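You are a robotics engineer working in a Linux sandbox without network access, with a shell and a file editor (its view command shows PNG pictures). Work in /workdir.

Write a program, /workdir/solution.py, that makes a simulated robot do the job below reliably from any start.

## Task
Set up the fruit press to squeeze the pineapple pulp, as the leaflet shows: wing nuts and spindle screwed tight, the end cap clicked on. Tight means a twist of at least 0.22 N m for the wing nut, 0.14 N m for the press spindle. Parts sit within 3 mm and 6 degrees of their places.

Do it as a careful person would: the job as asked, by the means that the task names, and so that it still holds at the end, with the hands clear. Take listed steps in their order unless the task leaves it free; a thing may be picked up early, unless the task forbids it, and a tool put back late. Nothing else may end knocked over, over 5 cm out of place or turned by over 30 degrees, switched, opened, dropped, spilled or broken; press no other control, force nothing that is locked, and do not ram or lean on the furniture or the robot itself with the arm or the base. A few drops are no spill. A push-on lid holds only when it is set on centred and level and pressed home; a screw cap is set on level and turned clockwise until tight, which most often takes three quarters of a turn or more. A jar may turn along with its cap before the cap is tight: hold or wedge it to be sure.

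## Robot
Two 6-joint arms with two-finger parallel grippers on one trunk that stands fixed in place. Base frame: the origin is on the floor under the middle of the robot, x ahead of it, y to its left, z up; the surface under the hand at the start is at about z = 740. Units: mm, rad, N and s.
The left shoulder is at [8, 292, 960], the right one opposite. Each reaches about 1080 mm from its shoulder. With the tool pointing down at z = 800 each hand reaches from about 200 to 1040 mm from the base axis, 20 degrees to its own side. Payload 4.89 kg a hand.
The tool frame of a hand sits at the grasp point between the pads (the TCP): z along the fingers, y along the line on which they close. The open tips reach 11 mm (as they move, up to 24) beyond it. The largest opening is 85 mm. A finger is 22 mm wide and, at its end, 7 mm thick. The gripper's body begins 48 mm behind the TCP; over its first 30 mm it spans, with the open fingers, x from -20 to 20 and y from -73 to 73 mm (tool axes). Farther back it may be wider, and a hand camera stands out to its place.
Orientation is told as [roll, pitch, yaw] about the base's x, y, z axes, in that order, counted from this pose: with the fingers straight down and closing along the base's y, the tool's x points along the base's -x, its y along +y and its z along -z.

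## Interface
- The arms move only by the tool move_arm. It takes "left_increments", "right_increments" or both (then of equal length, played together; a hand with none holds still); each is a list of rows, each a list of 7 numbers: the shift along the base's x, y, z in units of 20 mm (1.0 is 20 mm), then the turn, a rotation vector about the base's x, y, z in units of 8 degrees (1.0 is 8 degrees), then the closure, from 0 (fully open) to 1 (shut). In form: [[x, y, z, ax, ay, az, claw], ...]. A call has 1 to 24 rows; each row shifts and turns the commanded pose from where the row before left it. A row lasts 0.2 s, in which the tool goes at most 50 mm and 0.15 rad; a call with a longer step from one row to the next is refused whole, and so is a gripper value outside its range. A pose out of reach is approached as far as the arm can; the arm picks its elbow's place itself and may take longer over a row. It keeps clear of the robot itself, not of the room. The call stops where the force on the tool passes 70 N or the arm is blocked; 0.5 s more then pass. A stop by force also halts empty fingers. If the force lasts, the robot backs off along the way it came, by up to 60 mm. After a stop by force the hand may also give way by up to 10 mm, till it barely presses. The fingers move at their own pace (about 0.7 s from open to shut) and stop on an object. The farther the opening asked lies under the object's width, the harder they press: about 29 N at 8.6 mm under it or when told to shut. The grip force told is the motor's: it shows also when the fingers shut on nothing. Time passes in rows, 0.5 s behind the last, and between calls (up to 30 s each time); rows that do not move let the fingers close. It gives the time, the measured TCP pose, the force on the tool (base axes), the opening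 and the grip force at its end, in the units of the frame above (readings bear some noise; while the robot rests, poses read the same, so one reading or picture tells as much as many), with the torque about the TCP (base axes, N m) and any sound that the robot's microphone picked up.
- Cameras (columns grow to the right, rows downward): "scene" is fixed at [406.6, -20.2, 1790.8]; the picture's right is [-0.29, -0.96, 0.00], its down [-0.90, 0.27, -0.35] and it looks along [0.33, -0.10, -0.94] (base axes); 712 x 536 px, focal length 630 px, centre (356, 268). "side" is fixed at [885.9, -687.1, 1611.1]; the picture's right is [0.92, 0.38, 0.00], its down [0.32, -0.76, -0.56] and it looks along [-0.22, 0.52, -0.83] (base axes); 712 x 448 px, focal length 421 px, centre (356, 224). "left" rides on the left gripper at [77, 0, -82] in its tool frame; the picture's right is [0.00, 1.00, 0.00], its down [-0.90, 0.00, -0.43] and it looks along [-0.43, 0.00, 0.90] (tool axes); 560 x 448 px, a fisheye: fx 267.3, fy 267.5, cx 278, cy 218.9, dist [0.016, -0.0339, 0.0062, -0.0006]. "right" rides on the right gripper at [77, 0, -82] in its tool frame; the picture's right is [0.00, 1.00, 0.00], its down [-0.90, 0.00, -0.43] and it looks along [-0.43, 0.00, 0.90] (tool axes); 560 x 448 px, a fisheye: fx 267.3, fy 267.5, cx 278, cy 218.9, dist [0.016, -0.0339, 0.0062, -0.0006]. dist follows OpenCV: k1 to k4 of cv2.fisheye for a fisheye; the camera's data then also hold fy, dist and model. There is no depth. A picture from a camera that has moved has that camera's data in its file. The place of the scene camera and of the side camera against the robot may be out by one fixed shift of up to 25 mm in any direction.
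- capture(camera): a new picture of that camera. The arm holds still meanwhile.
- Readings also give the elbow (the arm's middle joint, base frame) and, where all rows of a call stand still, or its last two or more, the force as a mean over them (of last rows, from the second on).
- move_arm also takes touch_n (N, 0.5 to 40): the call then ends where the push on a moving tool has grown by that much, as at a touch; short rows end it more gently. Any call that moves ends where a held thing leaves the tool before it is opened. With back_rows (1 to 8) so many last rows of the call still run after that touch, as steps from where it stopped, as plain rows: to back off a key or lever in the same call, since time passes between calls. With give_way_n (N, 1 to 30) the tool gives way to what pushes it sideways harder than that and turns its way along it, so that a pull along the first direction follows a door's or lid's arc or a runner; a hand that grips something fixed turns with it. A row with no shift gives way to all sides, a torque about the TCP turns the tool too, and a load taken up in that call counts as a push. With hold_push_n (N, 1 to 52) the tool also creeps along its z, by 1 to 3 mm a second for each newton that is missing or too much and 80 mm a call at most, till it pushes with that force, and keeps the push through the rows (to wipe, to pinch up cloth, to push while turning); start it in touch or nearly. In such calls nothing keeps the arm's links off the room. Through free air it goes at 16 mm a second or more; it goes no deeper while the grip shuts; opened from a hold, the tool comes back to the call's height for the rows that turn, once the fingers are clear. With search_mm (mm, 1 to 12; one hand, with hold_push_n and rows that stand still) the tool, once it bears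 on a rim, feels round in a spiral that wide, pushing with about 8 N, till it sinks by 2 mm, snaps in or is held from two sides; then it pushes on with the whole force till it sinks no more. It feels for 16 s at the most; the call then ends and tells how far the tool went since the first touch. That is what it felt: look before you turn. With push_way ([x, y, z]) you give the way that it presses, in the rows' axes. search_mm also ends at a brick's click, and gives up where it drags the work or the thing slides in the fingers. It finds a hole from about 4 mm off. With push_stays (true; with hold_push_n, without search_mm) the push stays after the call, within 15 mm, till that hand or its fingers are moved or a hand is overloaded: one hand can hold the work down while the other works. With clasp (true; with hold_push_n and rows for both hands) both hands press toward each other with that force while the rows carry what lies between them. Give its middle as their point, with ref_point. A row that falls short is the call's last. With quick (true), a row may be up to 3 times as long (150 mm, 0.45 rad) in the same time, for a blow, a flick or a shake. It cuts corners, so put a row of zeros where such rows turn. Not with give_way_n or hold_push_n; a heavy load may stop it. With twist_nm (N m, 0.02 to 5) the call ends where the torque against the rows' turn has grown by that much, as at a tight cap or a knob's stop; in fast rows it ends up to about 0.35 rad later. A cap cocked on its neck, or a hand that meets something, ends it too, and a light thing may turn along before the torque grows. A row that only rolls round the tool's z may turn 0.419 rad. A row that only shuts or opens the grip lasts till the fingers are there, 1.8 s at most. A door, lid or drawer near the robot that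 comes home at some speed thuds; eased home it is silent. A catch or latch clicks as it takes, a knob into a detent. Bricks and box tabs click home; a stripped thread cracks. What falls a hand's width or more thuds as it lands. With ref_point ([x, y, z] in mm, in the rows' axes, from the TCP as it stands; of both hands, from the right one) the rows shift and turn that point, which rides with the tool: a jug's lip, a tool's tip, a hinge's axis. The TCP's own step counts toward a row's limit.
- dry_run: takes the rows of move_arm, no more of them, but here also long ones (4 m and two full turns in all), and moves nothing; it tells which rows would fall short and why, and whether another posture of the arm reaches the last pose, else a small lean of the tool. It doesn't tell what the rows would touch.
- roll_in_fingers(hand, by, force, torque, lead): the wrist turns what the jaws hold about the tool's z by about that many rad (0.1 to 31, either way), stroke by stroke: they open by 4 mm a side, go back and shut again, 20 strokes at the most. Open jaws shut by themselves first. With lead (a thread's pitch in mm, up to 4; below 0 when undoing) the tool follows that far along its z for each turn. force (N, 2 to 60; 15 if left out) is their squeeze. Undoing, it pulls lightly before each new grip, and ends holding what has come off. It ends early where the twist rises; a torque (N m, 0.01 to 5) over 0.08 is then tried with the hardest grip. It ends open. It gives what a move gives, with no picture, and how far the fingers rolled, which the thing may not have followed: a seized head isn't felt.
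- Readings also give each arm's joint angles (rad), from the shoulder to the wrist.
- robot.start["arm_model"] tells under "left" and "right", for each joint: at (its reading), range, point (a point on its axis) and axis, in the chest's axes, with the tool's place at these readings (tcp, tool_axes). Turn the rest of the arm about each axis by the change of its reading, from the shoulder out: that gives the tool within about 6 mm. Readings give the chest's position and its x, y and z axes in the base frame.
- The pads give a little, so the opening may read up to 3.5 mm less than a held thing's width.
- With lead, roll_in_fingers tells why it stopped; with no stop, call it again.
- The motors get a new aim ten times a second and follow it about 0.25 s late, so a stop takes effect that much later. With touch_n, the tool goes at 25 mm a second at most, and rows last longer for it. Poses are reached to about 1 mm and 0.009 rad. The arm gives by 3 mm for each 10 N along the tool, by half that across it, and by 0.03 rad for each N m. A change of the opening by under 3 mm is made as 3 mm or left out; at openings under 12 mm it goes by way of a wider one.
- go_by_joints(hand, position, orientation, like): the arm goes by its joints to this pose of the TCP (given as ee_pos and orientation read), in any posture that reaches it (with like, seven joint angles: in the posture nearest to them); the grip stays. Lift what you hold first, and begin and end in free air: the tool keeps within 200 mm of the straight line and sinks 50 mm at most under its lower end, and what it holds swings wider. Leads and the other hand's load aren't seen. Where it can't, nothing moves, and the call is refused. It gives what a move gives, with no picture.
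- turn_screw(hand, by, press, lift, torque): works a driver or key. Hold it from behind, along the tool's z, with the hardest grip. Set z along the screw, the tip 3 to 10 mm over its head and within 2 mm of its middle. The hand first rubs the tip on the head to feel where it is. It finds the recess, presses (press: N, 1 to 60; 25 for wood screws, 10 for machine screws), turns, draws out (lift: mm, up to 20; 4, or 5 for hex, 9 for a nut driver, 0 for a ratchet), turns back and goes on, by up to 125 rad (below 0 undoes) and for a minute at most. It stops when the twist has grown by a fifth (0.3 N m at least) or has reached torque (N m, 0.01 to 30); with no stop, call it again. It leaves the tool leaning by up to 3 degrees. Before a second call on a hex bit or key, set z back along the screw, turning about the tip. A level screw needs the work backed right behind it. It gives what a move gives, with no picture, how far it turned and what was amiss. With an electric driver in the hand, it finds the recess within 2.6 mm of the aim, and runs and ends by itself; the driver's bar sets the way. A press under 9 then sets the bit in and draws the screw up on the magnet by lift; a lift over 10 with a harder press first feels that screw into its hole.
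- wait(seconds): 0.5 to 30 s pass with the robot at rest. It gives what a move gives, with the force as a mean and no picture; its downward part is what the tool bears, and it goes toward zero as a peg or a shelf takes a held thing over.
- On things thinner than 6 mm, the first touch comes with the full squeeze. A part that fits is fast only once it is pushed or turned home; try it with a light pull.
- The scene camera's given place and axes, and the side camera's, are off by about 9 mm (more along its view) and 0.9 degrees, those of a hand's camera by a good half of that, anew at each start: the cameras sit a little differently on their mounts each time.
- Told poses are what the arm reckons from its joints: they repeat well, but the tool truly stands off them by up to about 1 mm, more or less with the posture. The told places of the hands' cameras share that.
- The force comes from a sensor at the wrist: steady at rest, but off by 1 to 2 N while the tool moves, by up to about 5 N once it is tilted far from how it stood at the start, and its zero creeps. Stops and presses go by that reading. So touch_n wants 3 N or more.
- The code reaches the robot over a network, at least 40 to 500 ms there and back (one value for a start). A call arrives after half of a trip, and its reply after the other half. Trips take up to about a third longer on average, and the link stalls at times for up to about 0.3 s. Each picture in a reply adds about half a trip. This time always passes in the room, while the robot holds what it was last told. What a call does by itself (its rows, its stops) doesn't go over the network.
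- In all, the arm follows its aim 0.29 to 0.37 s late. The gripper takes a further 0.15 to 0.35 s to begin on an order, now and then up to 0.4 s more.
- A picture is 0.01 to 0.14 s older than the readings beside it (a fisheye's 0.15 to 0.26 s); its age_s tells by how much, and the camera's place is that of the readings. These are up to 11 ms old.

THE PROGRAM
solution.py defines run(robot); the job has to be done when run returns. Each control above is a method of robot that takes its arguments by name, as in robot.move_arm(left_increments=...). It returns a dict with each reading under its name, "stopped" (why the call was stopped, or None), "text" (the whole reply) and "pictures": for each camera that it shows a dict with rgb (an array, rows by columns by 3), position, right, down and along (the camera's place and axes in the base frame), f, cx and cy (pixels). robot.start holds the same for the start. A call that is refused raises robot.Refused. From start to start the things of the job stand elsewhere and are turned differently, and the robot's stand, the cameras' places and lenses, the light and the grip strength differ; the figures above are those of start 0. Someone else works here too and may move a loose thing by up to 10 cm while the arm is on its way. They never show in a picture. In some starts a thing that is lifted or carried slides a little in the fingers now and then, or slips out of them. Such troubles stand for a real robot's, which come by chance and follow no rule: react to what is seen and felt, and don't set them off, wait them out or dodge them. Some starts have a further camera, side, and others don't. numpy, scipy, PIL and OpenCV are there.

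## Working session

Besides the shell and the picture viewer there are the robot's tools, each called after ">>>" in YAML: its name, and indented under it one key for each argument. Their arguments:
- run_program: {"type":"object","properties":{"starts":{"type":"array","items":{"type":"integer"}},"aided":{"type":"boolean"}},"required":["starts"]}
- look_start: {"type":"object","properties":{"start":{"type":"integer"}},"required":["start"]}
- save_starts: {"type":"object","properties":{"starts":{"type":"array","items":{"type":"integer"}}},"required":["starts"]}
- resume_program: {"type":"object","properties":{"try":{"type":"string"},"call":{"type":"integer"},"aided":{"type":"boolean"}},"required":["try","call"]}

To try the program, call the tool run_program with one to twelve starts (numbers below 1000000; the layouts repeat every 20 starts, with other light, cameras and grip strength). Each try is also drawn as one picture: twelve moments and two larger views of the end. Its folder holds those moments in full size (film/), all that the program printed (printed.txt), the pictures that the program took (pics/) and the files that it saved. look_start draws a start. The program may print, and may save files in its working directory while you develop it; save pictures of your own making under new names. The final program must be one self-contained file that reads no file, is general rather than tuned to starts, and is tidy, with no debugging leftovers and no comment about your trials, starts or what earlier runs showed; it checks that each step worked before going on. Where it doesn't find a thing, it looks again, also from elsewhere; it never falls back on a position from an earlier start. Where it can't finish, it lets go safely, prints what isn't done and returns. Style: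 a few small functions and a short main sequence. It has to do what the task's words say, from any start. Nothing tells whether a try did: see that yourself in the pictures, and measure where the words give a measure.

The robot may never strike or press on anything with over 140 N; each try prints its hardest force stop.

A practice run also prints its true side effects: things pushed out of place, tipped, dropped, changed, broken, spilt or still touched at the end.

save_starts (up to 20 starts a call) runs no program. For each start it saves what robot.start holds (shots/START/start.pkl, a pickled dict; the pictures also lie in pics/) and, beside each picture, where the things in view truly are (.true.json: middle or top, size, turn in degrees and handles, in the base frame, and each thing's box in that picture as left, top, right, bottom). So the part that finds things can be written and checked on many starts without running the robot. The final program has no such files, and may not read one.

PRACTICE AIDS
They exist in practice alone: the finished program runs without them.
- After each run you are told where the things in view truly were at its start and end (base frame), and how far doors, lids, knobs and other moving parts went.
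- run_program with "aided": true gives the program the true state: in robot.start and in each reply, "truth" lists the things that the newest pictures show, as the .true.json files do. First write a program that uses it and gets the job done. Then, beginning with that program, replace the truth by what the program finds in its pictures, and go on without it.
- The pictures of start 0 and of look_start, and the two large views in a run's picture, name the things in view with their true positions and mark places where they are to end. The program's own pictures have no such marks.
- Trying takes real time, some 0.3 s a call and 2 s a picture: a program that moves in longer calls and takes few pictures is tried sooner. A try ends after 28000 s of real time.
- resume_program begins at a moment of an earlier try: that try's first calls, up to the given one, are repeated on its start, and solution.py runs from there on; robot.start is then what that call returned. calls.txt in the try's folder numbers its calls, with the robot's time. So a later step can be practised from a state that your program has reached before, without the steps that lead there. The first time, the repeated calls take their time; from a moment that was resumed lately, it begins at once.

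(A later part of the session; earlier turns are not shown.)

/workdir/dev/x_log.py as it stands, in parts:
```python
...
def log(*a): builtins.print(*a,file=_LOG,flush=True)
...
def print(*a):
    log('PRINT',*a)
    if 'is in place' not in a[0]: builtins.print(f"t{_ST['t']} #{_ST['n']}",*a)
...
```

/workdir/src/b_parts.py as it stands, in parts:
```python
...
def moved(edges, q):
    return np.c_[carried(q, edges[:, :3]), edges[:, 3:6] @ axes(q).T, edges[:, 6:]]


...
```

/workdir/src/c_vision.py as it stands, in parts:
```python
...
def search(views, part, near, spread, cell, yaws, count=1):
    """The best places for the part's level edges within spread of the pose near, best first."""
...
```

>>> run_program:
  starts: [0,1,2,3,4,5,9,16]
  aided: true

```text
start 0: the program ran to its end; ended at 927 s after 478 calls; force stops 0; side effects: press wheel is still touched; press cap is still touched; picture: runs/013_start0/film.png
truly, at the start (base frame, mm): press frame middle [684.0, -99.0, 858.0], turned -84.0 degrees; juice glass middle [500.0, -140.0, 765.0], turned -139.0 degrees; juice pan middle [939.0, 59.0, 753.0], turned 106.0 degrees; perforated sleeve middle [922.0, 236.0, 775.0], turned -169.0 degrees; pineapple pulp bundle middle [653.0, 175.0, 763.0], turned -93.0 degrees; wooden piston middle [670.0, 306.0, 763.0], turned 176.0 degrees; crossbar middle [656.0, -380.0, 752.0], turned -99.0 degrees; thick washer middle [533.0, -286.0, 758.0], turned -84.0 degrees; thick washer middle [538.0, -335.0, 758.0], turned -84.0 degrees; hand wheel middle [805.0, -484.0, 748.0], turned 174.0 degrees; wing nut middle [543.0, -390.0, 758.0], turned 6.0 degrees; wing nut middle [548.0, -440.0, 758.0], turned 6.0 degrees; press spindle middle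 [775.0, -323.0, 801.0], turned -113.0 degrees; end cap middle [553.0, -487.0, 757.0], turned -84.0 degrees; parts board middle [543.0, -385.0, 748.0], turned -84.0 degrees; small saucer middle [653.0, 175.0, 748.0], turned -93.0 degrees
truly, at the end (base frame, mm): press frame middle [684.0, -99.0, 858.0], turned -84.0 degrees; juice glass middle [613.0, -106.0, 771.0], turned -148.0 degrees; juice pan middle [702.0, -97.0, 823.0], turned -84.0 degrees; perforated sleeve middle [718.0, -95.0, 849.0], turned 167.0 degrees; pineapple pulp bundle middle [718.0, -95.0, 832.0], turned -104.0 degrees; wooden piston middle [719.0, -95.0, 873.0], turned 151.0 degrees; crossbar middle [718.0, -94.0, 952.0], turned 96.0 degrees; thick washer middle [709.0, -6.0, 960.0], turned -41.0 degrees; thick washer middle [727.0, -185.0, 960.0], turned -67.0 degrees; hand wheel middle [719.0, -94.0, 990.0], turned -153.0 degrees; wing nut middle [708.0, -6.0, 973.0], turned 87.0 degrees; wing nut middle [727.0, -185.0, 973.0], turned 80.0 degrees; press spindle middle [718.0, -94.0, 954.0], turned 78.0 degrees; end cap middle [718.0, -94.0, 1009.0], turned -48.0 degrees; spindle block middle [775.0, -323.0, 762.0], turned -113.0 degrees; small saucer middle [653.0, 175.0, 748.0], turned -93.0 degrees
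t927.1 #478 Stopped: the cap did not click. Not done: cap.

start 1: the program ran to its end; ended at 943 s after 483 calls; force stops 0; side effects: press wheel is still touched; press cap is still touched; picture: runs/013_start1/film.png
truly, at the start (base frame, mm): press frame middle [661.0, 0.0, 858.0], turned -89.0 degrees; juice glass middle [505.0, 167.0, 765.0], turned 93.0 degrees; juice pan middle [812.0, 241.0, 753.0], turned -64.0 degrees; perforated sleeve middle [755.0, 413.0, 775.0], turned -10.0 degrees; pineapple pulp bundle middle [531.0, 283.0, 763.0], turned -96.0 degrees; wooden piston middle [594.0, 404.0, 763.0], turned -96.0 degrees; crossbar middle [486.0, -367.0, 752.0], turned 85.0 degrees; thick washer middle [563.0, -221.0, 758.0], turned -85.0 degrees; thick washer middle [568.0, -270.0, 758.0], turned -85.0 degrees; hand wheel middle [729.0, -401.0, 748.0], turned -121.0 degrees; wing nut middle [573.0, -325.0, 758.0], turned 5.0 degrees; wing nut middle [578.0, -375.0, 758.0], turned 5.0 degrees; press spindle middle [719.0, -194.0, 801.0], turned -115.0 degrees; end cap middle [582.0, -422.0, 757.0], turned -85.0 degrees; parts board middle [573.0, -320.0, 748.0], turned -85.0 degrees; small saucer middle [531.0, 283.0, 748.0], turned -96.0 degrees
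truly, at the end (base frame, mm): press frame middle [661.0, 0.0, 858.0], turned -89.0 degrees; juice glass middle [588.0, -1.0, 771.0], turned 108.0 degrees; juice pan middle [677.0, 1.0, 823.0], turned -89.0 degrees; perforated sleeve middle [694.0, 1.0, 849.0], turned -54.0 degrees; pineapple pulp bundle middle [693.0, 2.0, 832.0], turned -126.0 degrees; wooden piston middle [694.0, 1.0, 873.0], turned -140.0 degrees; crossbar middle [693.0, 2.0, 952.0], turned -89.0 degrees; thick washer middle [692.0, 91.0, 960.0], turned -75.0 degrees; thick washer middle [695.0, -89.0, 960.0], turned -74.0 degrees; hand wheel middle [693.0, 2.0, 990.0], turned -95.0 degrees; wing nut middle [692.0, 91.0, 973.0], turned -54.0 degrees; wing nut middle [695.0, -89.0, 973.0], turned 88.0 degrees; press spindle middle [693.0, 2.0, 954.0], turned 68.0 degrees; end cap middle [693.0, 2.0, 1010.0], turned -51.0 degrees; spindle block middle [719.0, -194.0, 762.0], turned -115.0 degrees; small saucer middle [531.0, 283.0, 748.0], turned -96.0 degrees
t943.0 #483 Stopped: the cap did not click. Not done: cap.

start 2: the program ran to its end; ended at 902 s after 431 calls; force stops 0; side effects: press spindle is still touched; picture: runs/013_start2/film.png
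truly, at the start (base frame, mm): press frame middle [671.0, -164.0, 858.0], turned -95.0 degrees; juice glass middle [469.0, -66.0, 765.0], turned -124.0 degrees; juice pan middle [715.0, 81.0, 753.0], turned 167.0 degrees; perforated sleeve middle [895.0, 186.0, 775.0], turned -5.0 degrees; pineapple pulp bundle middle [510.0, 156.0, 763.0], turned -94.0 degrees; wooden piston middle [717.0, 233.0, 763.0], turned -169.0 degrees; crossbar middle [617.0, -427.0, 752.0], turned -95.0 degrees; thick washer middle [533.0, -336.0, 758.0], turned -96.0 degrees; thick washer middle [528.0, -386.0, 758.0], turned -96.0 degrees; hand wheel middle [785.0, -495.0, 748.0], turned -105.0 degrees; wing nut middle [521.0, -441.0, 758.0], turned -6.0 degrees; wing nut middle [516.0, -490.0, 758.0], turned -6.0 degrees; press spindle middle [734.0, -340.0, 801.0], turned -79.0 degrees; end cap middle [511.0, -537.0, 757.0], turned -96.0 degrees; parts board middle [522.0, -436.0, 748.0], turned -96.0 degrees; small saucer middle [510.0, 156.0, 748.0], turned -94.0 degrees
truly, at the end (base frame, mm): press frame middle [671.0, -164.0, 858.0], turned -95.0 degrees; juice glass middle [598.0, -157.0, 771.0], turned -159.0 degrees; juice pan middle [688.0, -166.0, 823.0], turned -96.0 degrees; perforated sleeve middle [702.0, -168.0, 849.0], turned -41.0 degrees; wooden piston middle [702.0, -169.0, 873.0], turned 155.0 degrees; crossbar middle [702.0, -167.0, 952.0], turned 85.0 degrees; thick washer middle [712.0, -77.0, 960.0], turned -82.0 degrees; thick washer middle [695.0, -257.0, 960.0], turned -78.0 degrees; hand wheel middle [785.0, -495.0, 748.0], turned -105.0 degrees; wing nut middle [712.0, -77.0, 973.0], turned 94.0 degrees; wing nut middle [695.0, -257.0, 973.0],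 turned 83.0 degrees; press spindle middle [702.0, -167.0, 956.0], turned 79.0 degrees; end cap middle [511.0, -537.0, 757.0], turned -96.0 degrees; spindle block middle [734.0, -340.0, 762.0], turned -79.0 degrees; cracker tray middle [565.0, 615.0, 761.0], turned -90.0 degrees; parts board middle [522.0, -436.0, 748.0], turned -96.0 degrees
t901.7 #430 Stopped: row 1 steps farther than a row can; nothing moved. Not done: spindle, wheel, cap.

start 3: the program ran to its end; ended at 1008 s after 479 calls; force stops 0; side effects: press wheel is still touched; press cap is still touched; picture: runs/013_start3/film.png
truly, at the start (base frame, mm): press frame middle [647.0, -149.0, 858.0], turned 102.0 degrees; juice glass middle [469.0, -266.0, 765.0], turned 69.0 degrees; juice pan middle [701.0, 83.0, 753.0], turned -103.0 degrees; perforated sleeve middle [756.0, 239.0, 775.0], turned -55.0 degrees; pineapple pulp bundle middle [491.0, 98.0, 763.0], turned -91.0 degrees; wooden piston middle [637.0, 248.0, 763.0], turned -78.0 degrees; crossbar middle [618.0, -441.0, 752.0], turned -94.0 degrees; thick washer middle [505.0, -355.0, 758.0], turned -88.0 degrees; thick washer middle [506.0, -405.0, 758.0], turned -88.0 degrees; hand wheel middle [730.0, -533.0, 748.0], turned 130.0 degrees; wing nut middle [508.0, -460.0, 758.0], turned 2.0 degrees; wing nut middle [509.0, -510.0, 758.0], turned 2.0 degrees; press spindle middle [717.0, -364.0, 801.0], turned -76.0 degrees; end cap middle [511.0, -557.0, 757.0], turned -88.0 degrees; parts board middle [508.0, -455.0, 748.0], turned -88.0 degrees; small saucer middle [491.0, 98.0, 748.0], turned -91.0 degrees
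truly, at the end (base frame, mm): press frame middle [646.0, -149.0, 858.0], turned 102.0 degrees; juice glass middle [716.0, -135.0, 771.0], turned 81.0 degrees; juice pan middle [630.0, -153.0, 823.0], turned 102.0 degrees; perforated sleeve middle [614.0, -158.0, 849.0], turned -89.0 degrees; pineapple pulp bundle middle [613.0, -157.0, 832.0], turned -95.0 degrees; wooden piston middle [614.0, -159.0, 873.0], turned -112.0 degrees; crossbar middle [614.0, -154.0, 952.0], turned 102.0 degrees; thick washer middle [633.0, -244.0, 960.0], turned -77.0 degrees; thick washer middle [595.0, -67.0, 960.0], turned -61.0 degrees; hand wheel middle [614.0, -154.0, 990.0], turned 160.0 degrees; wing nut middle [633.0, -244.0, 973.0], turned 71.0 degrees; wing nut middle [595.0, -68.0, 973.0], turned 97.0 degrees; press spindle middle [614.0, -154.0, 954.0], turned 87.0 degrees; end cap middle [614.0, -154.0, 1009.0], turned -50.0 degrees; spindle block middle [717.0, -364.0, 762.0], turned -76.0 degrees; cracker tray middle [565.0, 615.0, 761.0], turned -90.0 degrees
t1007.9 #479 Stopped: the cap did not click. Not done: cap.

start 4: the program ran to its end; ended at 142 s after 59 calls; force stops 0; side effects: none; picture: runs/013_start4/film.png
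truly, at the start (base frame, mm): press frame middle [544.0, -31.0, 858.0], turned -177.0 degrees; juice glass middle [656.0, 155.0, 765.0], turned 103.0 degrees; juice pan middle [806.0, 188.0, 753.0], turned -113.0 degrees; perforated sleeve middle [766.0, 348.0, 775.0], turned 98.0 degrees; pineapple pulp bundle middle [542.0, 180.0, 763.0], turned -100.0 degrees; wooden piston middle [597.0, 375.0, 763.0], turned 29.0 degrees; crossbar middle [612.0, -331.0, 752.0], turned -89.0 degrees; thick washer middle [526.0, -284.0, 758.0], turned -93.0 degrees; thick washer middle [523.0, -334.0, 758.0], turned -93.0 degrees; hand wheel middle [710.0, -455.0, 748.0], turned 176.0 degrees; wing nut middle [520.0, -389.0, 758.0], turned -3.0 degrees; wing nut middle [518.0, -438.0, 758.0], turned -3.0 degrees; press spindle middle [723.0, -124.0, 801.0], turned -103.0 degrees; end cap middle [515.0, -485.0, 757.0], turned -93.0 degrees; parts board middle [521.0, -384.0, 748.0], turned -93.0 degrees; leaflet middle [928.0, -298.0, 873.0], turned -78.0 degrees
truly, at the end (base frame, mm): press frame middle [544.0, -31.0, 858.0], turned -177.0 degrees; juice glass middle [542.0, 41.0, 771.0], turned 31.0 degrees; juice pan middle [804.0, 186.0, 753.0], turned -116.0 degrees; perforated sleeve middle [766.0, 348.0, 775.0], turned 98.0 degrees; pineapple pulp bundle middle [542.0, 180.0, 763.0], turned -100.0 degrees; wooden piston middle [597.0, 375.0, 763.0], turned 29.0 degrees; crossbar middle [612.0, -331.0, 752.0], turned -89.0 degrees; thick washer middle [526.0, -284.0, 758.0], turned -93.0 degrees; thick washer middle [523.0, -334.0, 758.0], turned -93.0 degrees; hand wheel middle [710.0, -455.0, 748.0], turned 176.0 degrees; wing nut middle [520.0, -389.0, 758.0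], turned -3.0 degrees; wing nut middle [518.0, -438.0, 758.0], turned -3.0 degrees; press spindle middle [723.0, -124.0, 801.0], turned -103.0 degrees; end cap middle [515.0, -485.0, 757.0], turned -93.0 degrees; small saucer middle [542.0, 180.0, 748.0], turned -100.0 degrees; parts board middle [521.0, -384.0, 748.0], turned -93.0 degrees
t142.2 #59 Stopped: the left hand did not arrive (stopped in row 5 (left hand): the held thing left the tool; the commanded pose is now the measured one). Not done: pan, pulp, sleeve, piston, crossbar, washer, washer, wing nut, wing nut, spindle, wheel, cap.

start 5: the program ran to its end; ended at 1019 s after 496 calls; force stops 0; side effects: press wheel is still touched; press cap is still touched; picture: runs/013_start5/film.png
truly, at the start (base frame, mm): press frame middle [721.0, -99.0, 858.0], turned -94.0 degrees; juice glass middle [680.0, 103.0, 765.0], turned 58.0 degrees; juice pan middle [823.0, 129.0, 753.0], turned -94.0 degrees; perforated sleeve middle [779.0, 277.0, 775.0], turned 111.0 degrees; pineapple pulp bundle middle [622.0, 217.0, 763.0], turned -84.0 degrees; wooden piston middle [568.0, 83.0, 763.0], turned 62.0 degrees; crossbar middle [709.0, -362.0, 752.0], turned -75.0 degrees; thick washer middle [576.0, -293.0, 758.0], turned -92.0 degrees; thick washer middle [574.0, -343.0, 758.0], turned -92.0 degrees; hand wheel middle [839.0, -429.0, 748.0], turned 97.0 degrees; wing nut middle [572.0, -398.0, 758.0], turned -2.0 degrees; wing nut middle [570.0, -448.0, 758.0], turned -2.0 degrees; press spindle middle [841.0, -285.0, 801.0], turned -71.0 degrees; end cap middle [568.0, -495.0, 757.0], turned -92.0 degrees; small saucer middle [622.0, 217.0, 748.0], turned -84.0 degrees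; parts board middle [572.0, -393.0, 748.0], turned -92.0 degrees
truly, at the end (base frame, mm): press frame middle [721.0, -100.0, 858.0], turned -94.0 degrees; juice glass middle [650.0, -95.0, 771.0], turned 70.0 degrees; juice pan middle [738.0, -102.0, 823.0], turned -94.0 degrees; perforated sleeve middle [755.0, -102.0, 849.0], turned 75.0 degrees; wooden piston middle [756.0, -102.0, 873.0], turned 56.0 degrees; crossbar middle [754.0, -103.0, 952.0], turned 86.0 degrees; thick washer middle [760.0, -12.0, 960.0], turned -92.0 degrees; thick washer middle [748.0, -192.0, 960.0], turned -79.0 degrees; hand wheel middle [754.0, -104.0, 990.0], turned 129.0 degrees; wing nut middle [760.0, -12.0, 973.0], turned 96.0 degrees; wing nut middle [748.0, -192.0, 973.0], turned 82.0 degrees; press spindle middle [754.0, -103.0, 954.0], turned 78.0 degrees; end cap middle [754.0, -103.0, 1009.0], turned -54.0 degrees; spindle block middle [841.0, -285.0, 762.0], turned -71.0 degrees; parts board middle [572.0, -393.0, 748.0], turned -92.0 degrees; small saucer middle [622.0, 217.0, 748.0], turned -84.0 degrees
t1018.9 #496 Stopped: the cap did not click. Not done: cap.

start 9: the program ran to its end; ended at 132 s after 56 calls; force stops 0; side effects: none; picture: runs/013_start9/film.png
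truly, at the start (base frame, mm): press frame middle [812.0, -89.0, 858.0], turned -107.0 degrees; juice glass middle [589.0, 104.0, 765.0], turned 60.0 degrees; juice pan middle [893.0, 158.0, 753.0], turned -87.0 degrees; perforated sleeve middle [878.0, 291.0, 775.0], turned 84.0 degrees; pineapple pulp bundle middle [631.0, 214.0, 763.0], turned -92.0 degrees; wooden piston middle [732.0, 333.0, 763.0], turned -109.0 degrees; crossbar middle [778.0, -362.0, 752.0], turned -77.0 degrees; thick washer middle [638.0, -295.0, 758.0], turned -96.0 degrees; thick washer middle [633.0, -345.0, 758.0], turned -96.0 degrees; hand wheel middle [903.0, -533.0, 748.0], turned 53.0 degrees; wing nut middle [627.0, -400.0, 758.0], turned -6.0 degrees; wing nut middle [622.0, -450.0, 758.0], turned -6.0 degrees; press spindle middle [890.0, -284.0, 801.0], turned -96.0 degrees; end cap middle [617.0, -496.0, 757.0], turned -96.0 degrees; parts board middle [628.0, -395.0, 748.0], turned -96.0 degrees; small saucer middle [631.0, 214.0, 748.0], turned -92.0 degrees
truly, at the end (base frame, mm): press frame middle [812.0, -89.0, 858.0], turned -107.0 degrees; juice glass middle [744.0, -68.0, 771.0], turned 60.0 degrees; juice pan middle [843.0, 138.0, 753.0], turned -87.0 degrees; perforated sleeve middle [878.0, 291.0, 775.0], turned 84.0 degrees; pineapple pulp bundle middle [631.0, 214.0, 763.0], turned -92.0 degrees; wooden piston middle [732.0, 333.0, 763.0], turned -109.0 degrees; crossbar middle [778.0, -362.0, 752.0], turned -77.0 degrees; thick washer middle [638.0, -295.0, 758.0], turned -96.0 degrees; thick washer middle [633.0, -345.0, 758.0], turned -96.0 degrees; hand wheel middle [903.0, -533.0, 748.0], turned 53.0 degrees; wing nut middle [627.0, -400.0, 758.0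], turned -6.0 degrees; wing nut middle [622.0, -450.0, 758.0], turned -6.0 degrees; press spindle middle [890.0, -284.0, 801.0], turned -96.0 degrees; end cap middle [617.0, -496.0, 757.0], turned -96.0 degrees; small saucer middle [631.0, 214.0, 748.0], turned -92.0 degrees; parts board middle [628.0, -395.0, 748.0], turned -96.0 degrees
t131.7 #56 Stopped: the fingers met something on the way to the pan. Not done: pan, pulp, sleeve, piston, crossbar, washer, washer, wing nut, wing nut, spindle, wheel, cap.

start 16: the program ran to its end; ended at 1212 s after 614 calls; force stops 0; side effects: none; picture: runs/013_start16/film.png
truly, at the start (base frame, mm): press frame middle [796.0, 40.0, 858.0], turned -85.0 degrees; juice glass middle [608.0, 140.0, 765.0], turned 171.0 degrees; juice pan middle [841.0, 253.0, 753.0], turned 88.0 degrees; perforated sleeve middle [918.0, 396.0, 775.0], turned 6.0 degrees; pineapple pulp bundle middle [661.0, 285.0, 763.0], turned -91.0 degrees; wooden piston middle [643.0, 410.0, 763.0], turned -33.0 degrees; crossbar middle [747.0, -257.0, 752.0], turned -100.0 degrees; thick washer middle [603.0, -169.0, 758.0], turned -87.0 degrees; thick washer middle [605.0, -219.0, 758.0], turned -87.0 degrees; hand wheel middle [862.0, -395.0, 748.0], turned -82.0 degrees; wing nut middle [608.0, -274.0, 758.0], turned 3.0 degrees; wing nut middle [611.0, -324.0, 758.0], turned 3.0 degrees; press spindle middle [878.0, -248.0, 801.0], turned -99.0 degrees; end cap middle [614.0, -371.0, 757.0], turned -87.0 degrees; small saucer middle [661.0, 285.0, 748.0], turned -91.0 degrees; parts board middle [608.0, -269.0, 748.0], turned -87.0 degrees
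truly, at the end (base frame, mm): press frame middle [796.0, 40.0, 858.0], turned -85.0 degrees; juice glass middle [726.0, 35.0, 771.0], turned -171.0 degrees; juice pan middle [813.0, 43.0, 823.0], turned -85.0 degrees; perforated sleeve middle [829.0, 43.0, 849.0], turned -15.0 degrees; pineapple pulp bundle middle [829.0, 44.0, 832.0], turned -117.0 degrees; wooden piston middle [829.0, 44.0, 873.0], turned -58.0 degrees; crossbar middle [829.0, 43.0, 952.0], turned -86.0 degrees; thick washer middle [821.0, 133.0, 960.0], turned -74.0 degrees; thick washer middle [836.0, -46.0, 960.0], turned -71.0 degrees; hand wheel middle [829.0, 44.0, 990.0], turned -42.0 degrees; wing nut middle [822.0, 133.0, 973.0], turned 60.0 degrees; wing nut middle [836.0, -47.0, 973.0], turned 34.0 degrees; press spindle middle [829.0, 43.0, 954.0], turned -46.0 degrees; end cap middle [685.0, -454.0, 751.0], turned -90.0 degrees; parts board middle [608.0, -269.0, 748.0], turned -87.0 degrees; spindle block middle [878.0, -249.0, 762.0], turned -99.0 degrees
t1211.9 #614 Stopped: the right hand did not arrive (stopped in row 9 (right hand): the held thing left the tool; the commanded pose is now the measured one). Not done: cap.
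```

```bash
cd /workdir; for s in 0 1 3 5; do echo "-- $s"; tail -9 runs/013_start$s/log.txt | cut -c1-420; done; echo; echo "-- 2";  tail -8 runs/013_start2/log.txt | cut -c1-330; echo "-- 4";  tail -9 runs/013_start4/log.txt | cut -c1-330; echo "-- 9";  tail -12 runs/013_start9/log.txt | cut -c1-330; echo "-- 16";  tail -8 runs/013_start16/log.txt | cut -c1-330
```

```text
-- 0
   lower cap goal[719.4 -93.2 1027.8 0.0 -0.0 16.6] seat[719.2 -93.2 999.0 0.0 -0.0 91.6]
#473 t915.4 R 3r d[0.4 -0.2 -10.1] a[-0.1 0.4 -0.2] -> [718.4 -94.9 1048.6][0.3 0.0 16.7] F[-1.8 -0.5 1.0] M[0.08 -0.23 0.04] w20.7 g28.2
#474 t916.7 R 3r d[0.2 0.2 -5.8] a[-0.3 -0.1 -0.2] touch_n=4 -> [719.4 -94.9 1043.0][-0.1 0.3 16.7] F[-1.5 -0.7 1.0] M[0.08 -0.19 0.04] w20.7 g27.6
#475 t918.8 R 8r d[-0.8 0.2 -19.2] a[0.2 -0.2 -0.2] touch_n=4 -> [718.2 -94.8 1028.8][0.0 -0.2 16.4] F[-1.7 -0.8 1.3] M[0.13 -0.22 0.03] w20.7 g28.0 stopped in row 8 (right hand): the force on the tool changed by as much as was asked; 
   lowered cap True off[-0.4 -0.1 1.0 0.0 -0.2 -0.2]
#476 t921.6 R 10r d[0.0 0.0 0.0] a[0.0 0.0 0.0] hold_push_n=15 -> [718.5 -94.5 1028.3][0.0 -0.5 16.4] F[-2.3 -1.0 14.5] M[0.09 -0.16 0.04] w20.5 g28.5
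#477 t924.3 R 10r d[0.0 0.0 0.0] a[0.0 0.0 0.0] hold_push_n=30 -> [718.7 -94.4 1022.3][0.1 -0.8 16.4] F[-3.5 0.9 28.9] M[0.02 -0.14 0.05] w20.5 g27.8 heard: snap
#478 t927.1 R 10r d[0.0 0.0 0.0] a[0.0 0.0 0.0] hold_push_n=48 -> [718.6 -94.4 1022.1][0.0 -1.1 16.4] F[-5.4 -0.4 47.6] M[0.00 -0.04 0.07] w20.5 g27.7
PRINT Stopped: the cap did not click. Not done: cap.
-- 1
   lower cap goal[691.2 1.9 1027.8 0.0 -0.0 17.7] seat[691.3 2.0 999.0 0.0 -0.0 92.7]
#478 t931.1 R 3r d[0.2 0.7 -10.2] a[-0.2 0.2 0.0] -> [692.8 1.7 1048.5][-0.3 0.0 17.7] F[0.1 0.7 0.9] M[-0.08 0.03 -0.02] w20.8 g26.7
#479 t932.5 R 3r d[-0.2 0.1 -5.7] a[0.3 0.1 0.0] touch_n=4 -> [692.9 1.9 1042.8][0.1 0.4 17.7] F[0.1 0.5 0.9] M[-0.06 0.03 -0.01] w20.8 g26.8
#480 t934.6 R 8r d[-0.3 -0.1 -19.0] a[0.0 -0.4 0.0] touch_n=4 -> [692.8 1.6 1029.1][0.1 -0.3 17.7] F[-0.2 0.5 1.8] M[-0.06 -0.01 -0.02] w20.8 g26.8 stopped in row 7 (right hand): the force on the tool changed by as much as was asked; 
   lowered cap True off[0.2 -0.2 1.2 0.1 -0.3 -0.0]
#481 t937.4 R 10r d[0.0 0.0 0.0] a[0.0 0.0 0.0] hold_push_n=15 -> [693.0 1.6 1028.7][0.1 -0.6 17.7] F[-0.9 -0.3 13.8] M[-0.09 0.02 -0.02] w20.8 g26.9
#482 t940.2 R 10r d[0.0 0.0 0.0] a[0.0 0.0 0.0] hold_push_n=30 -> [692.8 1.8 1022.5][0.0 -1.0 17.7] F[0.3 -2.3 30.3] M[-0.12 0.17 -0.01] w20.8 g27.4
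#483 t943.0 R 10r d[0.0 0.0 0.0] a[0.0 0.0 0.0] hold_push_n=48 -> [692.7 1.8 1022.3][0.0 -1.3 17.7] F[-0.8 -3.1 46.9] M[-0.13 0.21 -0.01] w20.8 g26.4
PRINT Stopped: the cap did not click. Not done: cap.
-- 3
   lower cap goal[611.9 -153.3 1027.8 0.0 -0.0 15.4] seat[612.1 -153.2 999.0 0.0 -0.0 120.5]
#474 t995.5 R 3r d[-0.1 0.5 -10.0] a[-0.2 0.2 -0.0] -> [613.3 -152.2 1048.5][0.1 -0.3 15.4] F[0.1 -1.3 0.1] M[0.19 0.03 0.00] w20.9 g30.1
#475 t997.0 R 3r d[-0.1 -0.8 -5.7] a[-0.2 0.2 -0.0] touch_n=4 -> [612.8 -153.0 1043.0][-0.2 0.2 15.4] F[0.2 -1.0 0.0] M[0.15 0.03 -0.02] w20.9 g30.9
#476 t999.2 R 8r d[0.4 0.0 -19.2] a[0.2 -0.1 -0.0] touch_n=4 -> [613.8 -153.1 1029.2][-0.2 0.2 15.4] F[0.4 -1.4 1.2] M[0.22 0.07 -0.02] w20.9 g30.8 stopped in row 7 (right hand): the force on the tool changed by as much as was asked; 
   lowered cap True off[0.6 -0.1 1.4 -0.2 0.2 0.0]
#477 t1002.1 R 10r d[0.0 0.0 0.0] a[0.0 0.0 0.0] hold_push_n=15 -> [614.3 -152.8 1029.0][-0.2 -0.1 15.4] F[0.2 -1.7 15.1] M[0.20 0.10 -0.01] w20.9 g30.8
#478 t1005.0 R 10r d[0.0 0.0 0.0] a[0.0 0.0 0.0] hold_push_n=30 -> [614.7 -153.0 1022.7][0.0 -0.5 15.5] F[-2.2 -1.8 31.1] M[0.15 0.12 0.00] w20.3 g29.9
#479 t1007.9 R 10r d[0.0 0.0 0.0] a[0.0 0.0 0.0] hold_push_n=48 -> [614.5 -153.0 1022.4][0.0 -0.9 15.5] F[-4.9 -2.9 48.0] M[0.16 0.04 0.00] w20.3 g29.8 heard: snap
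PRINT Stopped: the cap did not click. Not done: cap.
-- 5
   lower cap goal[754.8 -104.5 1027.8 0.0 -0.0 16.1] seat[755.1 -104.4 999.0 0.0 -0.0 106.1]
#491 t1006.6 R 3r d[-0.1 0.1 -10.5] a[0.2 0.0 -0.0] -> [753.9 -104.1 1048.3][0.3 0.1 16.1] F[0.0 -0.5 0.0] M[0.08 -0.02 0.01] w20.8 g32.4
#492 t1008.1 R 3r d[-0.2 0.1 -5.9] a[-0.2 -0.2 -0.0] touch_n=4 -> [753.9 -104.0 1042.4][-0.2 0.1 16.1] F[-0.3 -0.4 0.5] M[0.06 -0.05 0.03] w20.8 g32.5
#493 t1010.4 R 8r d[-0.2 0.0 -19.0] a[0.3 -0.0 -0.0] touch_n=4 -> [753.9 -103.6 1028.0][-0.2 0.0 16.1] F[0.0 -0.4 0.9] M[0.11 -0.01 0.01] w20.8 g33.3 stopped in row 8 (right hand): the force on the tool changed by as much as was asked; 
   lowered cap True off[0.2 0.4 0.6 -0.2 0.0 0.0]
#494 t1013.2 R 10r d[0.0 0.0 0.0] a[0.0 0.0 0.0] hold_push_n=15 -> [754.3 -103.4 1027.7][-0.2 -0.4 16.1] F[-0.2 -0.6 14.7] M[0.09 0.02 0.01] w20.8 g32.5
#495 t1016.1 R 10r d[0.0 0.0 0.0] a[0.0 0.0 0.0] hold_push_n=30 -> [754.2 -103.4 1022.0][-0.2 -0.7 16.0] F[0.5 -0.6 27.4] M[0.11 0.08 -0.01] w20.8 g32.5 heard: snap
#496 t1018.9 R 10r d[0.0 0.0 0.0] a[0.0 0.0 0.0] hold_push_n=48 -> [754.1 -103.5 1021.8][-0.2 -0.9 16.0] F[-1.4 -1.6 47.1] M[0.10 0.25 0.00] w20.8 g33.1
PRINT Stopped: the cap did not click. Not done: cap.

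-- 2
#424 t886.8 R 1r d[-3.4 0.8 0.0] a[0.2 -0.2 0.2] -> [700.4 -164.3 991.4][0.0 2.3 160.0] F[-0.9 -0.6 -0.6] M[0.12 -0.15 0.01] w48.0 g0.0
#425 t888.2 R 1r d[0.0 0.0 0.0] a[0.0 0.0 0.0] -> [700.0 -165.3 991.7][-0.3 2.4 160.0] F[-2.2 -3.1 -0.1] M[0.08 -0.03 0.01] w30.0 g28.8
#426 t893.2 R 15r d[1.2 -5.3 -1.5] a[-0.0 0.0 -300.0] twist_nm=0.1 -> [700.5 -167.9 990.4][-0.4 2.5 -139.7] F[-1.4 2.9 -0.1] M[0.13 0.05 0.07] w30.0 g28.6
#427 t895.2 R 1r d[0.0 0.0 0.0] a[0.0 0.0 0.0] -> [700.5 -167.8 990.4][-0.4 2.5 -139.8] F[0.5 -0.9 -0.2] M[0.16 0.06 0.02] w48.0 g0.1
#428 t899.1 R 15r d[1.0 4.8 0.0] a[0.0 -0.0 300.0] -> [702.6 -165.0 989.9][-0.1 2.3 159.9] F[-0.3 -0.7 0.3] M[0.12 -0.04 0.02] w48.0 g0.1
#429 t900.1 R 1r d[-2.7 1.3 0.5] a[0.2 -0.3 0.4] -> [699.6 -163.6 990.6][-0.6 2.7 160.3] F[0.0 -0.6 -0.2] M[0.12 -0.01 -0.01] w48.0 g0.0
#430 t901.7 R 1r d[0.0 0.0 0.0] a[0.0 0.0 0.0] -> [699.0 -165.5 990.8][-0.3 2.7 160.3] F[-2.7 -4.5 0.9] M[0.01 -0.05 -0.02] w29.6 g29.1
PRINT Stopped: row 1 steps farther than a row can; nothing moved. Not done: spindle, wheel, cap.
-- 4
#53 t133.8 L 2r d[0.0 0.0 0.0] a[0.0 0.0 0.0] -> [781.4 231.3 832.7][-0.2 0.3 38.2] F[-0.2 0.1 0.4] M[-0.04 0.00 0.00] w15.2 g0.1
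#54 capture left
   locate pan in 1 spread 8 shares [0.84] [821.4 181.6 740.0 -113.2] moved[0.0 0.8 0.4]  TRUE[820.7 181.7 740.0 -113.0] top766.0 tilt0
#55 t135.2 L 2r d[-0.6 -0.8 -24.3] a[0.4 -0.1 0.5] -> [780.7 229.9 807.6][0.3 -0.2 38.8] F[-0.1 0.1 0.4] M[-0.02 0.02 -0.01] w15.2 g0.1
#56 t137.6 L 8r d[0.1 0.6 -33.2] a[-0.4 -0.0 -0.0] touch_n=6 -> [781.0 231.1 774.7][-0.2 0.1 38.8] F[0.1 0.0 0.5] M[-0.01 0.04 0.00] w15.2 g0.0
#57 t139.1 L 1r d[0.0 0.0 0.0] a[0.0 0.0 0.0] -> [781.1 231.1 774.8][-0.1 0.1 38.9] F[0.7 0.0 0.3] M[0.01 0.10 0.03] w3.3 g35.7
#58 t140.7 L 4r d[-0.3 -0.6 39.6] a[0.2 -0.0 -0.1] -> [780.6 230.2 814.6][0.0 0.1 38.8] F[0.2 -0.1 -2.4] M[0.09 0.11 -0.01] w3.3 g35.4
#59 t142.2 L 19r d[-160.9 -208.6 224.9] a[0.0 -0.1 -64.2] -> [780.2 230.3 941.2][-0.3 -0.3 38.8] F[-0.1 -0.2 0.0] M[0.01 0.02 -0.02] w0.0 g28.7 heard: thud stopped in row 5 (left hand): the held thing left the tool; the commanded pose is now the measured one
PRINT Stopped: the left hand did not arrive (stopped in row 5 (left hand): the held thing left the tool; the commanded pose is now the measured one). Not done: pan, pulp, sleeve, piston, crossbar, washer, washer, wing nut, wing nut, spindle, wheel, cap.
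-- 9
   locate frame in 2 spread 8 shares [0.74] [843.6 -98.3 740.0 -106.9] moved[0.2 0.2 -0.0]  TRUE[843.6 -98.6 740.0 -107.0] top976.0 tilt0
   locate glass in 2 spread 8 shares [0.90] [744.1 -68.0 746.0 -1.8] moved[-0.0 0.0 0.0]  TRUE[744.0 -68.0 746.0 60.0] top796.0 tilt0
   free fit [743.8 -67.9 746.6 0.0 0.2 -1.8] 0.89
PRINT The glass is in place.
== pan: left grasp[-29.8 -56.1 34.9 0.0 -0.0 152.0] yaw -107
#52 t126.8 L 21r d[69.5 220.3 -207.2] a[-0.5 -0.0 81.7] -> [849.9 186.1 832.0][-0.4 0.0 64.5] F[0.3 -0.1 -0.7] M[0.01 0.04 0.00] w15.1 g0.2
#53 capture left
   locate pan in 1 spread 8 shares [0.89] [908.7 159.5 740.0 -87.2] moved[1.1 0.1 -0.2]  TRUE[909.0 158.8 740.0 -87.0] top766.0 tilt0
#54 t128.0 L 2r d[0.5 0.2 -24.2] a[0.2 0.4 0.2] -> [850.1 185.9 807.8][0.1 0.2 65.0] F[0.3 -0.2 -0.1] M[0.03 0.04 0.02] w15.1 g0.0
#55 t129.8 L 8r d[0.3 0.4 -34.0] a[0.1 -0.2 -0.3] touch_n=6 -> [849.9 185.8 789.5][0.2 0.2 65.0] F[0.3 0.5 0.8] M[-0.08 0.09 0.00] w15.1 g0.4 stopped in row 6 (left hand): the force on the tool changed by as much as was asked; 
#56 t131.7 L 6r d[0.0 0.0 40.0] a[0.0 0.0 0.0] -> [850.1 185.9 829.2][0.2 -0.3 65.0] F[0.0 0.4 -1.1] M[-0.07 0.01 0.00] w15.1 g0.1
PRINT Stopped: the fingers met something on the way to the pan. Not done: pan, pulp, sleeve, piston, crossbar, washer, washer, wing nut, wing nut, spindle, wheel, cap.
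-- 16
#609 capture right
   locate cap in 1 spread 8 shares [0.93] [612.2 -370.3 748.0 -86.9] moved[-0.2 -0.4 0.0]  TRUE[614.0 -371.0 748.0 -87.0] top767.0 tilt0
#610 t1203.7 R 2r d[-0.1 0.1 -23.0] a[0.1 -0.0 -0.0] -> [608.1 -369.7 813.7][-0.1 -15.1 -11.8] F[-1.0 -0.7 0.2] M[0.11 -0.13 0.09] w36.0 g0.0
#611 t1206.1 R 8r d[-0.3 -0.3 -34.2] a[0.1 0.1 -0.0] touch_n=6 -> [607.7 -369.8 779.3][-0.1 -15.0 -11.8] F[-1.2 -0.3 -0.2] M[0.06 -0.17 0.07] w36.0 g0.0
#612 t1207.7 R 1r d[0.0 0.0 0.0] a[0.0 0.0 0.0] -> [607.7 -369.8 779.4][-0.1 -15.0 -11.8] F[-1.0 -0.3 -0.1] M[0.06 -0.15 0.07] w20.9 g38.7
#613 t1209.4 R 5r d[0.1 -0.2 40.1] a[0.1 -0.0 -0.0] -> [608.0 -370.0 818.9][0.3 -14.8 -11.8] F[-1.6 0.0 -1.1] M[0.02 -0.25 0.04] w20.9 g39.3
#614 t1211.9 R 23r d[217.0 460.5 234.9] a[-0.2 -0.2 36.8] -> [620.5 -342.1 1054.1][0.2 -15.0 -9.7] F[-0.8 -1.0 -0.3] M[0.15 -0.12 0.10] w9.7 g0.0 heard: thud stopped in row 9 (right hand): the held thing left the tool; the commanded pose is now the measured one
PRINT Stopped: the right hand did not arrive (stopped in row 9 (right hand): the held thing left the tool; the commanded pose is now the measured one). Not done: cap.
```

```bash
cd /workdir && cat > dev/sl.py <<'E'
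import sys,re,glob,numpy as np
# in-hand deviations against truth, from the logs
for f in sorted(glob.glob(f'runs/{sys.argv[1]}_start*/log.txt')):
    out=[];base=np.zeros(2)
    for l in open(f):
        m=re.search(r'locate (.*?) in 1 .*?\] \[(.*?)\] moved.*TRUE\[(.*?)\]',l)
        if m: base=np.array(m[2].split(),float)[:2]-np.array(m[3].split(),float)[:2]
        m=re.search(r'hold (.*?) share (\S+).*? at\[(.*?)\]  TRUE\[(.*?)\] top(\S+) tilt(\d+)',l)
        if m:
            a=np.array(m[3].split(),float);t=np.array(m[4].split(),float);d=np.r_[a[:2]-t[:2]-base,a[2]-t[2]]
            if abs(d).max()>2 or int(m[6])>=2: out.append(f'{m[1]} {d.round(1)} tilt{m[6]}')
    print(f.split('/')[1],'; '.join(out))
E
python3 dev/sl.py 013; grep -n -E 'lowered|PRINT (Stop)' runs/013_start*/log.txt | sed -e 's/runs.013_start//' -e 's/.log.txt:[0-9]*: *lowered//' | awk '{printf "%s | ", $0} END{print ""}' | sed 's/ True off//g' | cut -c1-5000
```

```text
013_start0 pan [0.6 0.1 2.8] tilt1; crossbar [-2.2 -2.6  0.8] tilt0; wing nut [-2.6 -0.1  0.3] tilt1; wing nut [-2.8 -0.3  0.4] tilt0; wing nut [-3.1  0.1  0.4] tilt1; wing nut [-2.8 -0.7  0.1] tilt1; wing nut [-2.6 -0.5  0.6] tilt1; spindle [-1.3 -2.1  0.4] tilt1; spindle [-1.6 -2.   1. ] tilt1
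013_start1 crossbar [ 1.5 -2.1  0.6] tilt0; wing nut [ 1.3 -2.1  0.8] tilt0; wing nut [ 1.2 -2.1  0.2] tilt0; wing nut [ 1.4 -2.4 -0.9] tilt1; wing nut [ 0.8 -2.2 -0.7] tilt1; wing nut [ 1.3 -2.3 -1.2] tilt0; spindle [ 2.6 -1.4  0.3] tilt0; spindle [ 3.  -1.4  0.5] tilt0; spindle [ 2.5 -0.4  0.1] tilt0
013_start16 wheel [-0.1  0.3  5. ] tilt2; wheel [-0.1 -0.8  5.6] tilt3; wheel [-0.5  0.2  5. ] tilt2
013_start2 crossbar [ 0.9 -2.6  0.3] tilt0; wing nut [ 0.3 -3.4  0.3] tilt0; wing nut [ 1.  -3.2 -0.1] tilt0; wing nut [ 0.6 -3.2  0. ] tilt1; wing nut [ 0.5 -2.4 -0.5] tilt1; wing nut [ 0.4 -2.2 -0.5] tilt1; wing nut [ 0.  -2.4 -0.6] tilt1; spindle [ 2.4 -3.   0.1] tilt0; spindle [ 1.7 -2.2  0.2] tilt0; spindle [ 2.1 -2.3 -0.3] tilt0; spindle [ 1.7 -2.5 -0.3] tilt2; spindle [ 1.9 -2.1 -0.1] tilt2; spindle [ 1.1 -2.2 -0.4] tilt1
013_start3 spindle [3.1 0.3 1.3] tilt1; spindle [3.9 0.1 1.3] tilt1; spindle [4.1 0.1 1.2] tilt1
013_start4 
013_start5 crossbar [0.2 1.8 2.2] tilt1; wing nut [0.5 2.4 2.5] tilt0; wing nut [0.5 2.3 3. ] tilt0; wing nut [0.7 1.5 2.8] tilt1; spindle [-1.9  2.3  2.3] tilt0; spindle [-1.6  2.1  2.7] tilt0
013_start9 glass [-0.1  0.1 -6.6] tilt0; glass [ -0.4  -0.4 -10.2] tilt0
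0 glass[-0.2 -0.2 -0.1 0.2 0.1 -0.0] | 0 pan[0.4 -0.2 0.4 -0.2 0.2 -0.4] | 0 pulp[-0.2 0.3 0.9 0.0 0.3 -0.3] | 0 sleeve[0.4 0.3 -0.1 -0.1 0.0 -0.1] | 0 piston[0.1 -0.9 0.4 0.2 -0.2 -0.3] | 0 crossbar[-1.1 -1.7 -0.1 0.0 -0.7 0.1] | 0 washer[1.9 1.7 0.6 0.0 0.2 0.5] | 0 washer[-0.1 -0.2 0.5 0.2 0.2 -0.3] | 0 wing nut[-2.8 -0.7 7.8 -0.1 -0.1 0.2] | 0 wing nut[-2.2 0.3 8.1 0.1 0.0 -0.0] | 0 spindle[-0.3 -2.3 10.4 0.0 -0.4 0.5] | 0 wheel[0.1 -0.0 -0.5 0.2 -0.1 0.1] | 0 cap[-0.4 -0.1 1.0 0.0 -0.2 -0.2] | 0/log.txt:657:PRINT Stopped: the cap did not click. Not done: cap. | 1 glass[-0.2 -0.7 -0.0 0.1 -0.1 0.1] | 1 pan[0.2 -0.1 -0.8 0.3 0.1 -0.2] | 1 pulp[0.3 0.6 -1.0 0.2 0.1 -0.1] | 1 sleeve[1.2 -0.2 1.0 -0.3 -0.1 -0.0] | 1 piston[0.1 -0.0 -0.8 0.1 -0.2 -0.0] | 1 crossbar[0.3 -0.4 0.2 -0.1 0.1 -0.0] | 1 washer[-0.2 -0.3 0.7 -0.0 -0.0 0.4] | 1 washer[0.0 0.2 0.5 -0.0 0.1 -0.3] | 1 wing nut[0.7 -0.2 7.8 -0.2 0.3 0.2] | 1 wing nut[0.7 -1.2 6.1 -0.0 0.5 -0.4] | 1 spindle[3.3 -1.4 9.9 0.3 0.1 0.0] | 1 wheel[-0.1 -0.2 -0.8 -0.0 0.1 0.1] | 1 cap[0.2 -0.2 1.2 0.1 -0.3 -0.0] | 1/log.txt:662:PRINT Stopped: the cap did not click. Not done: cap. | 16 glass[0.6 -0.1 -0.3 -0.0 -0.5 0.4] | 16 pan[0.1 0.0 -0.8 -0.0 0.2 0.1] | 16 pulp[0.8 0.2 -0.2 0.2 0.2 -0.2] | 16 sleeve[0.3 -0.6 0.8 -0.0 -0.1 -0.0] | 16 piston[0.2 1.1 -0.6 -0.2 0.1 -0.1] | 16 crossbar[0.6 0.4 -0.4 0.5 -0.0 -0.2] | 16 washer[-0.3 0.0 0.4 -0.0 -0.0 0.0] | 16 washer[-0.2 0.1 0.0 -0.1 0.2 -0.4] | 16 wing nut[0.6 -0.6 7.8 0.1 -0.2 0.2] | 16 wing nut[0.6 -0.9 8.6 0.3 0.1 -0.1] | 16 spindle[0.5 -0.7 9.6 0.1 -0.1 -0.3] | 16 wheel[0.1 -0.3 2.2 0.0 0.3 0.2] | 16/log.txt:786:PRINT Stopped: the right hand did not arrive (stopped in row 9 (right hand): the held thing left the tool; the commanded pose is now the measured one). Not done: cap.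 | 2 glass[0.2 0.3 0.2 -0.1 0.1 0.0] | 2 pan[0.1 -0.4 0.5 0.1 -0.0 -0.1] | 2 pulp[0.0 0.2 0.4 -0.1 0.2 -0.1] | 2 sleeve[-0.3 -0.2 0.9 0.0 -0.1 -0.0] | 2 piston[0.4 0.3 -0.7 -0.1 -0.2 0.1] | 2 crossbar[-1.2 -1.4 -1.7 -0.3 -0.4 -0.4] | 2 washer[0.3 -0.1 1.1 -0.3 0.3 0.2] | 2 washer[0.0 -0.2 1.0 0.5 0.1 -0.0] | 2 wing nut[1.0 -3.5 7.7 0.1 0.2 0.2] | 2 wing nut[0.3 -3.3 7.0 0.1 0.0 -0.1] | 2 spindle False off[-2.0 0.7 65.4 0.5 0.1 -0.8] | 2 spindle[1.3 -2.5 9.7 0.6 0.8 -0.3] | 2/log.txt:588:PRINT Stopped: row 1 steps farther than a row can; nothing moved. Not done: spindle, wheel, cap. | 3 glass[0.2 -0.4 0.5 -0.2 -0.4 0.1] | 3 pan[0.1 -0.2 0.6 -0.0 -0.1 -0.3] | 3 pulp[-0.7 0.7 -0.2 -0.1 0.0 -0.2] | 3 sleeve[0.1 -0.5 1.1 -0.2 -0.2 -0.1] | 3 piston[-0.4 -0.3 1.2 -0.1 0.3 0.0] | 3 crossbar[1.6 1.8 0.4 0.4 0.2 0.7] | 3 washer[0.1 0.0 1.1 0.1 -0.3 0.0] | 3 washer[-0.6 0.1 1.0 -0.1 -0.2 -0.4] | 3 wing nut[1.4 -1.0 7.7 0.1 0.3 -0.3] | 3 wing nut[2.2 -1.7 8.3 0.0 -0.2 -0.4] | 3 spindle[3.1 -0.7 10.7 -1.0 0.6 -0.0] | 3 wheel[0.5 -0.2 -0.6 -0.0 -0.0 -0.3] | 3 cap[0.6 -0.1 1.4 -0.2 0.2 0.0] | 3/log.txt:658:PRINT Stopped: the cap did not click. Not done: cap. | 4 glass[0.5 0.0 0.6 0.4 -0.1 0.2] | 4/log.txt:89:PRINT Stopped: the left hand did not arrive (stopped in row 5 (left hand): the held thing left the tool; the commanded pose is now the measured one). Not done: pan, pulp, sleeve, piston, crossbar, washer, washer, wing nut, wing nut, spindle, wheel, cap. | 5 glass[0.5 0.1 0.4 -0.1 -0.1 0.0] | 5 pan[0.3 -0.4 -0.1 -0.0 -0.2 0.0] | 5 pulp[0.1 -0.2 -0.5 -0.4 -0.0 0.1] | 5 sleeve[0.2 -0.4 0.1 -0.1 -0.0 0.2] | 5 piston[-0.1 0.1 0.5 0.0 -0.1 0.2] | 5 crossbar[0.4 0.6 0.4 -0.4 0.1 0.3] | 5 washer[0.0 0.0 0.4 0.0 0.2 0.0] | 5 washer[0.4 -0.3 0.7 0.0 0.0 -0.2] | 5 wing nut[-0.2 1.6 7.6 0.1 -0.1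 -0.3] | 5 wing nut[-0.6 1.0 10.3 -0.5 -0.6 -0.1] | 5 spindle[-2.0 2.2 12.2 0.2 -0.4 -1.4] | 5 wheel[0.5 0.0 -0.6 0.0 -0.1 0.2] | 5 cap[0.2 0.4 0.6 -0.2 0.0 0.0] | 5/log.txt:678:PRINT Stopped: the cap did not click. Not done: cap. | 9 glass[-0.2 0.1 -3.8 0.5 -0.3 0.3] | 9/log.txt:86:PRINT Stopped: the fingers met something on the way to the pan. Not done: pan, pulp, sleeve, piston, crossbar, washer, washer, wing nut, wing nut, spindle, wheel, cap. | 
```

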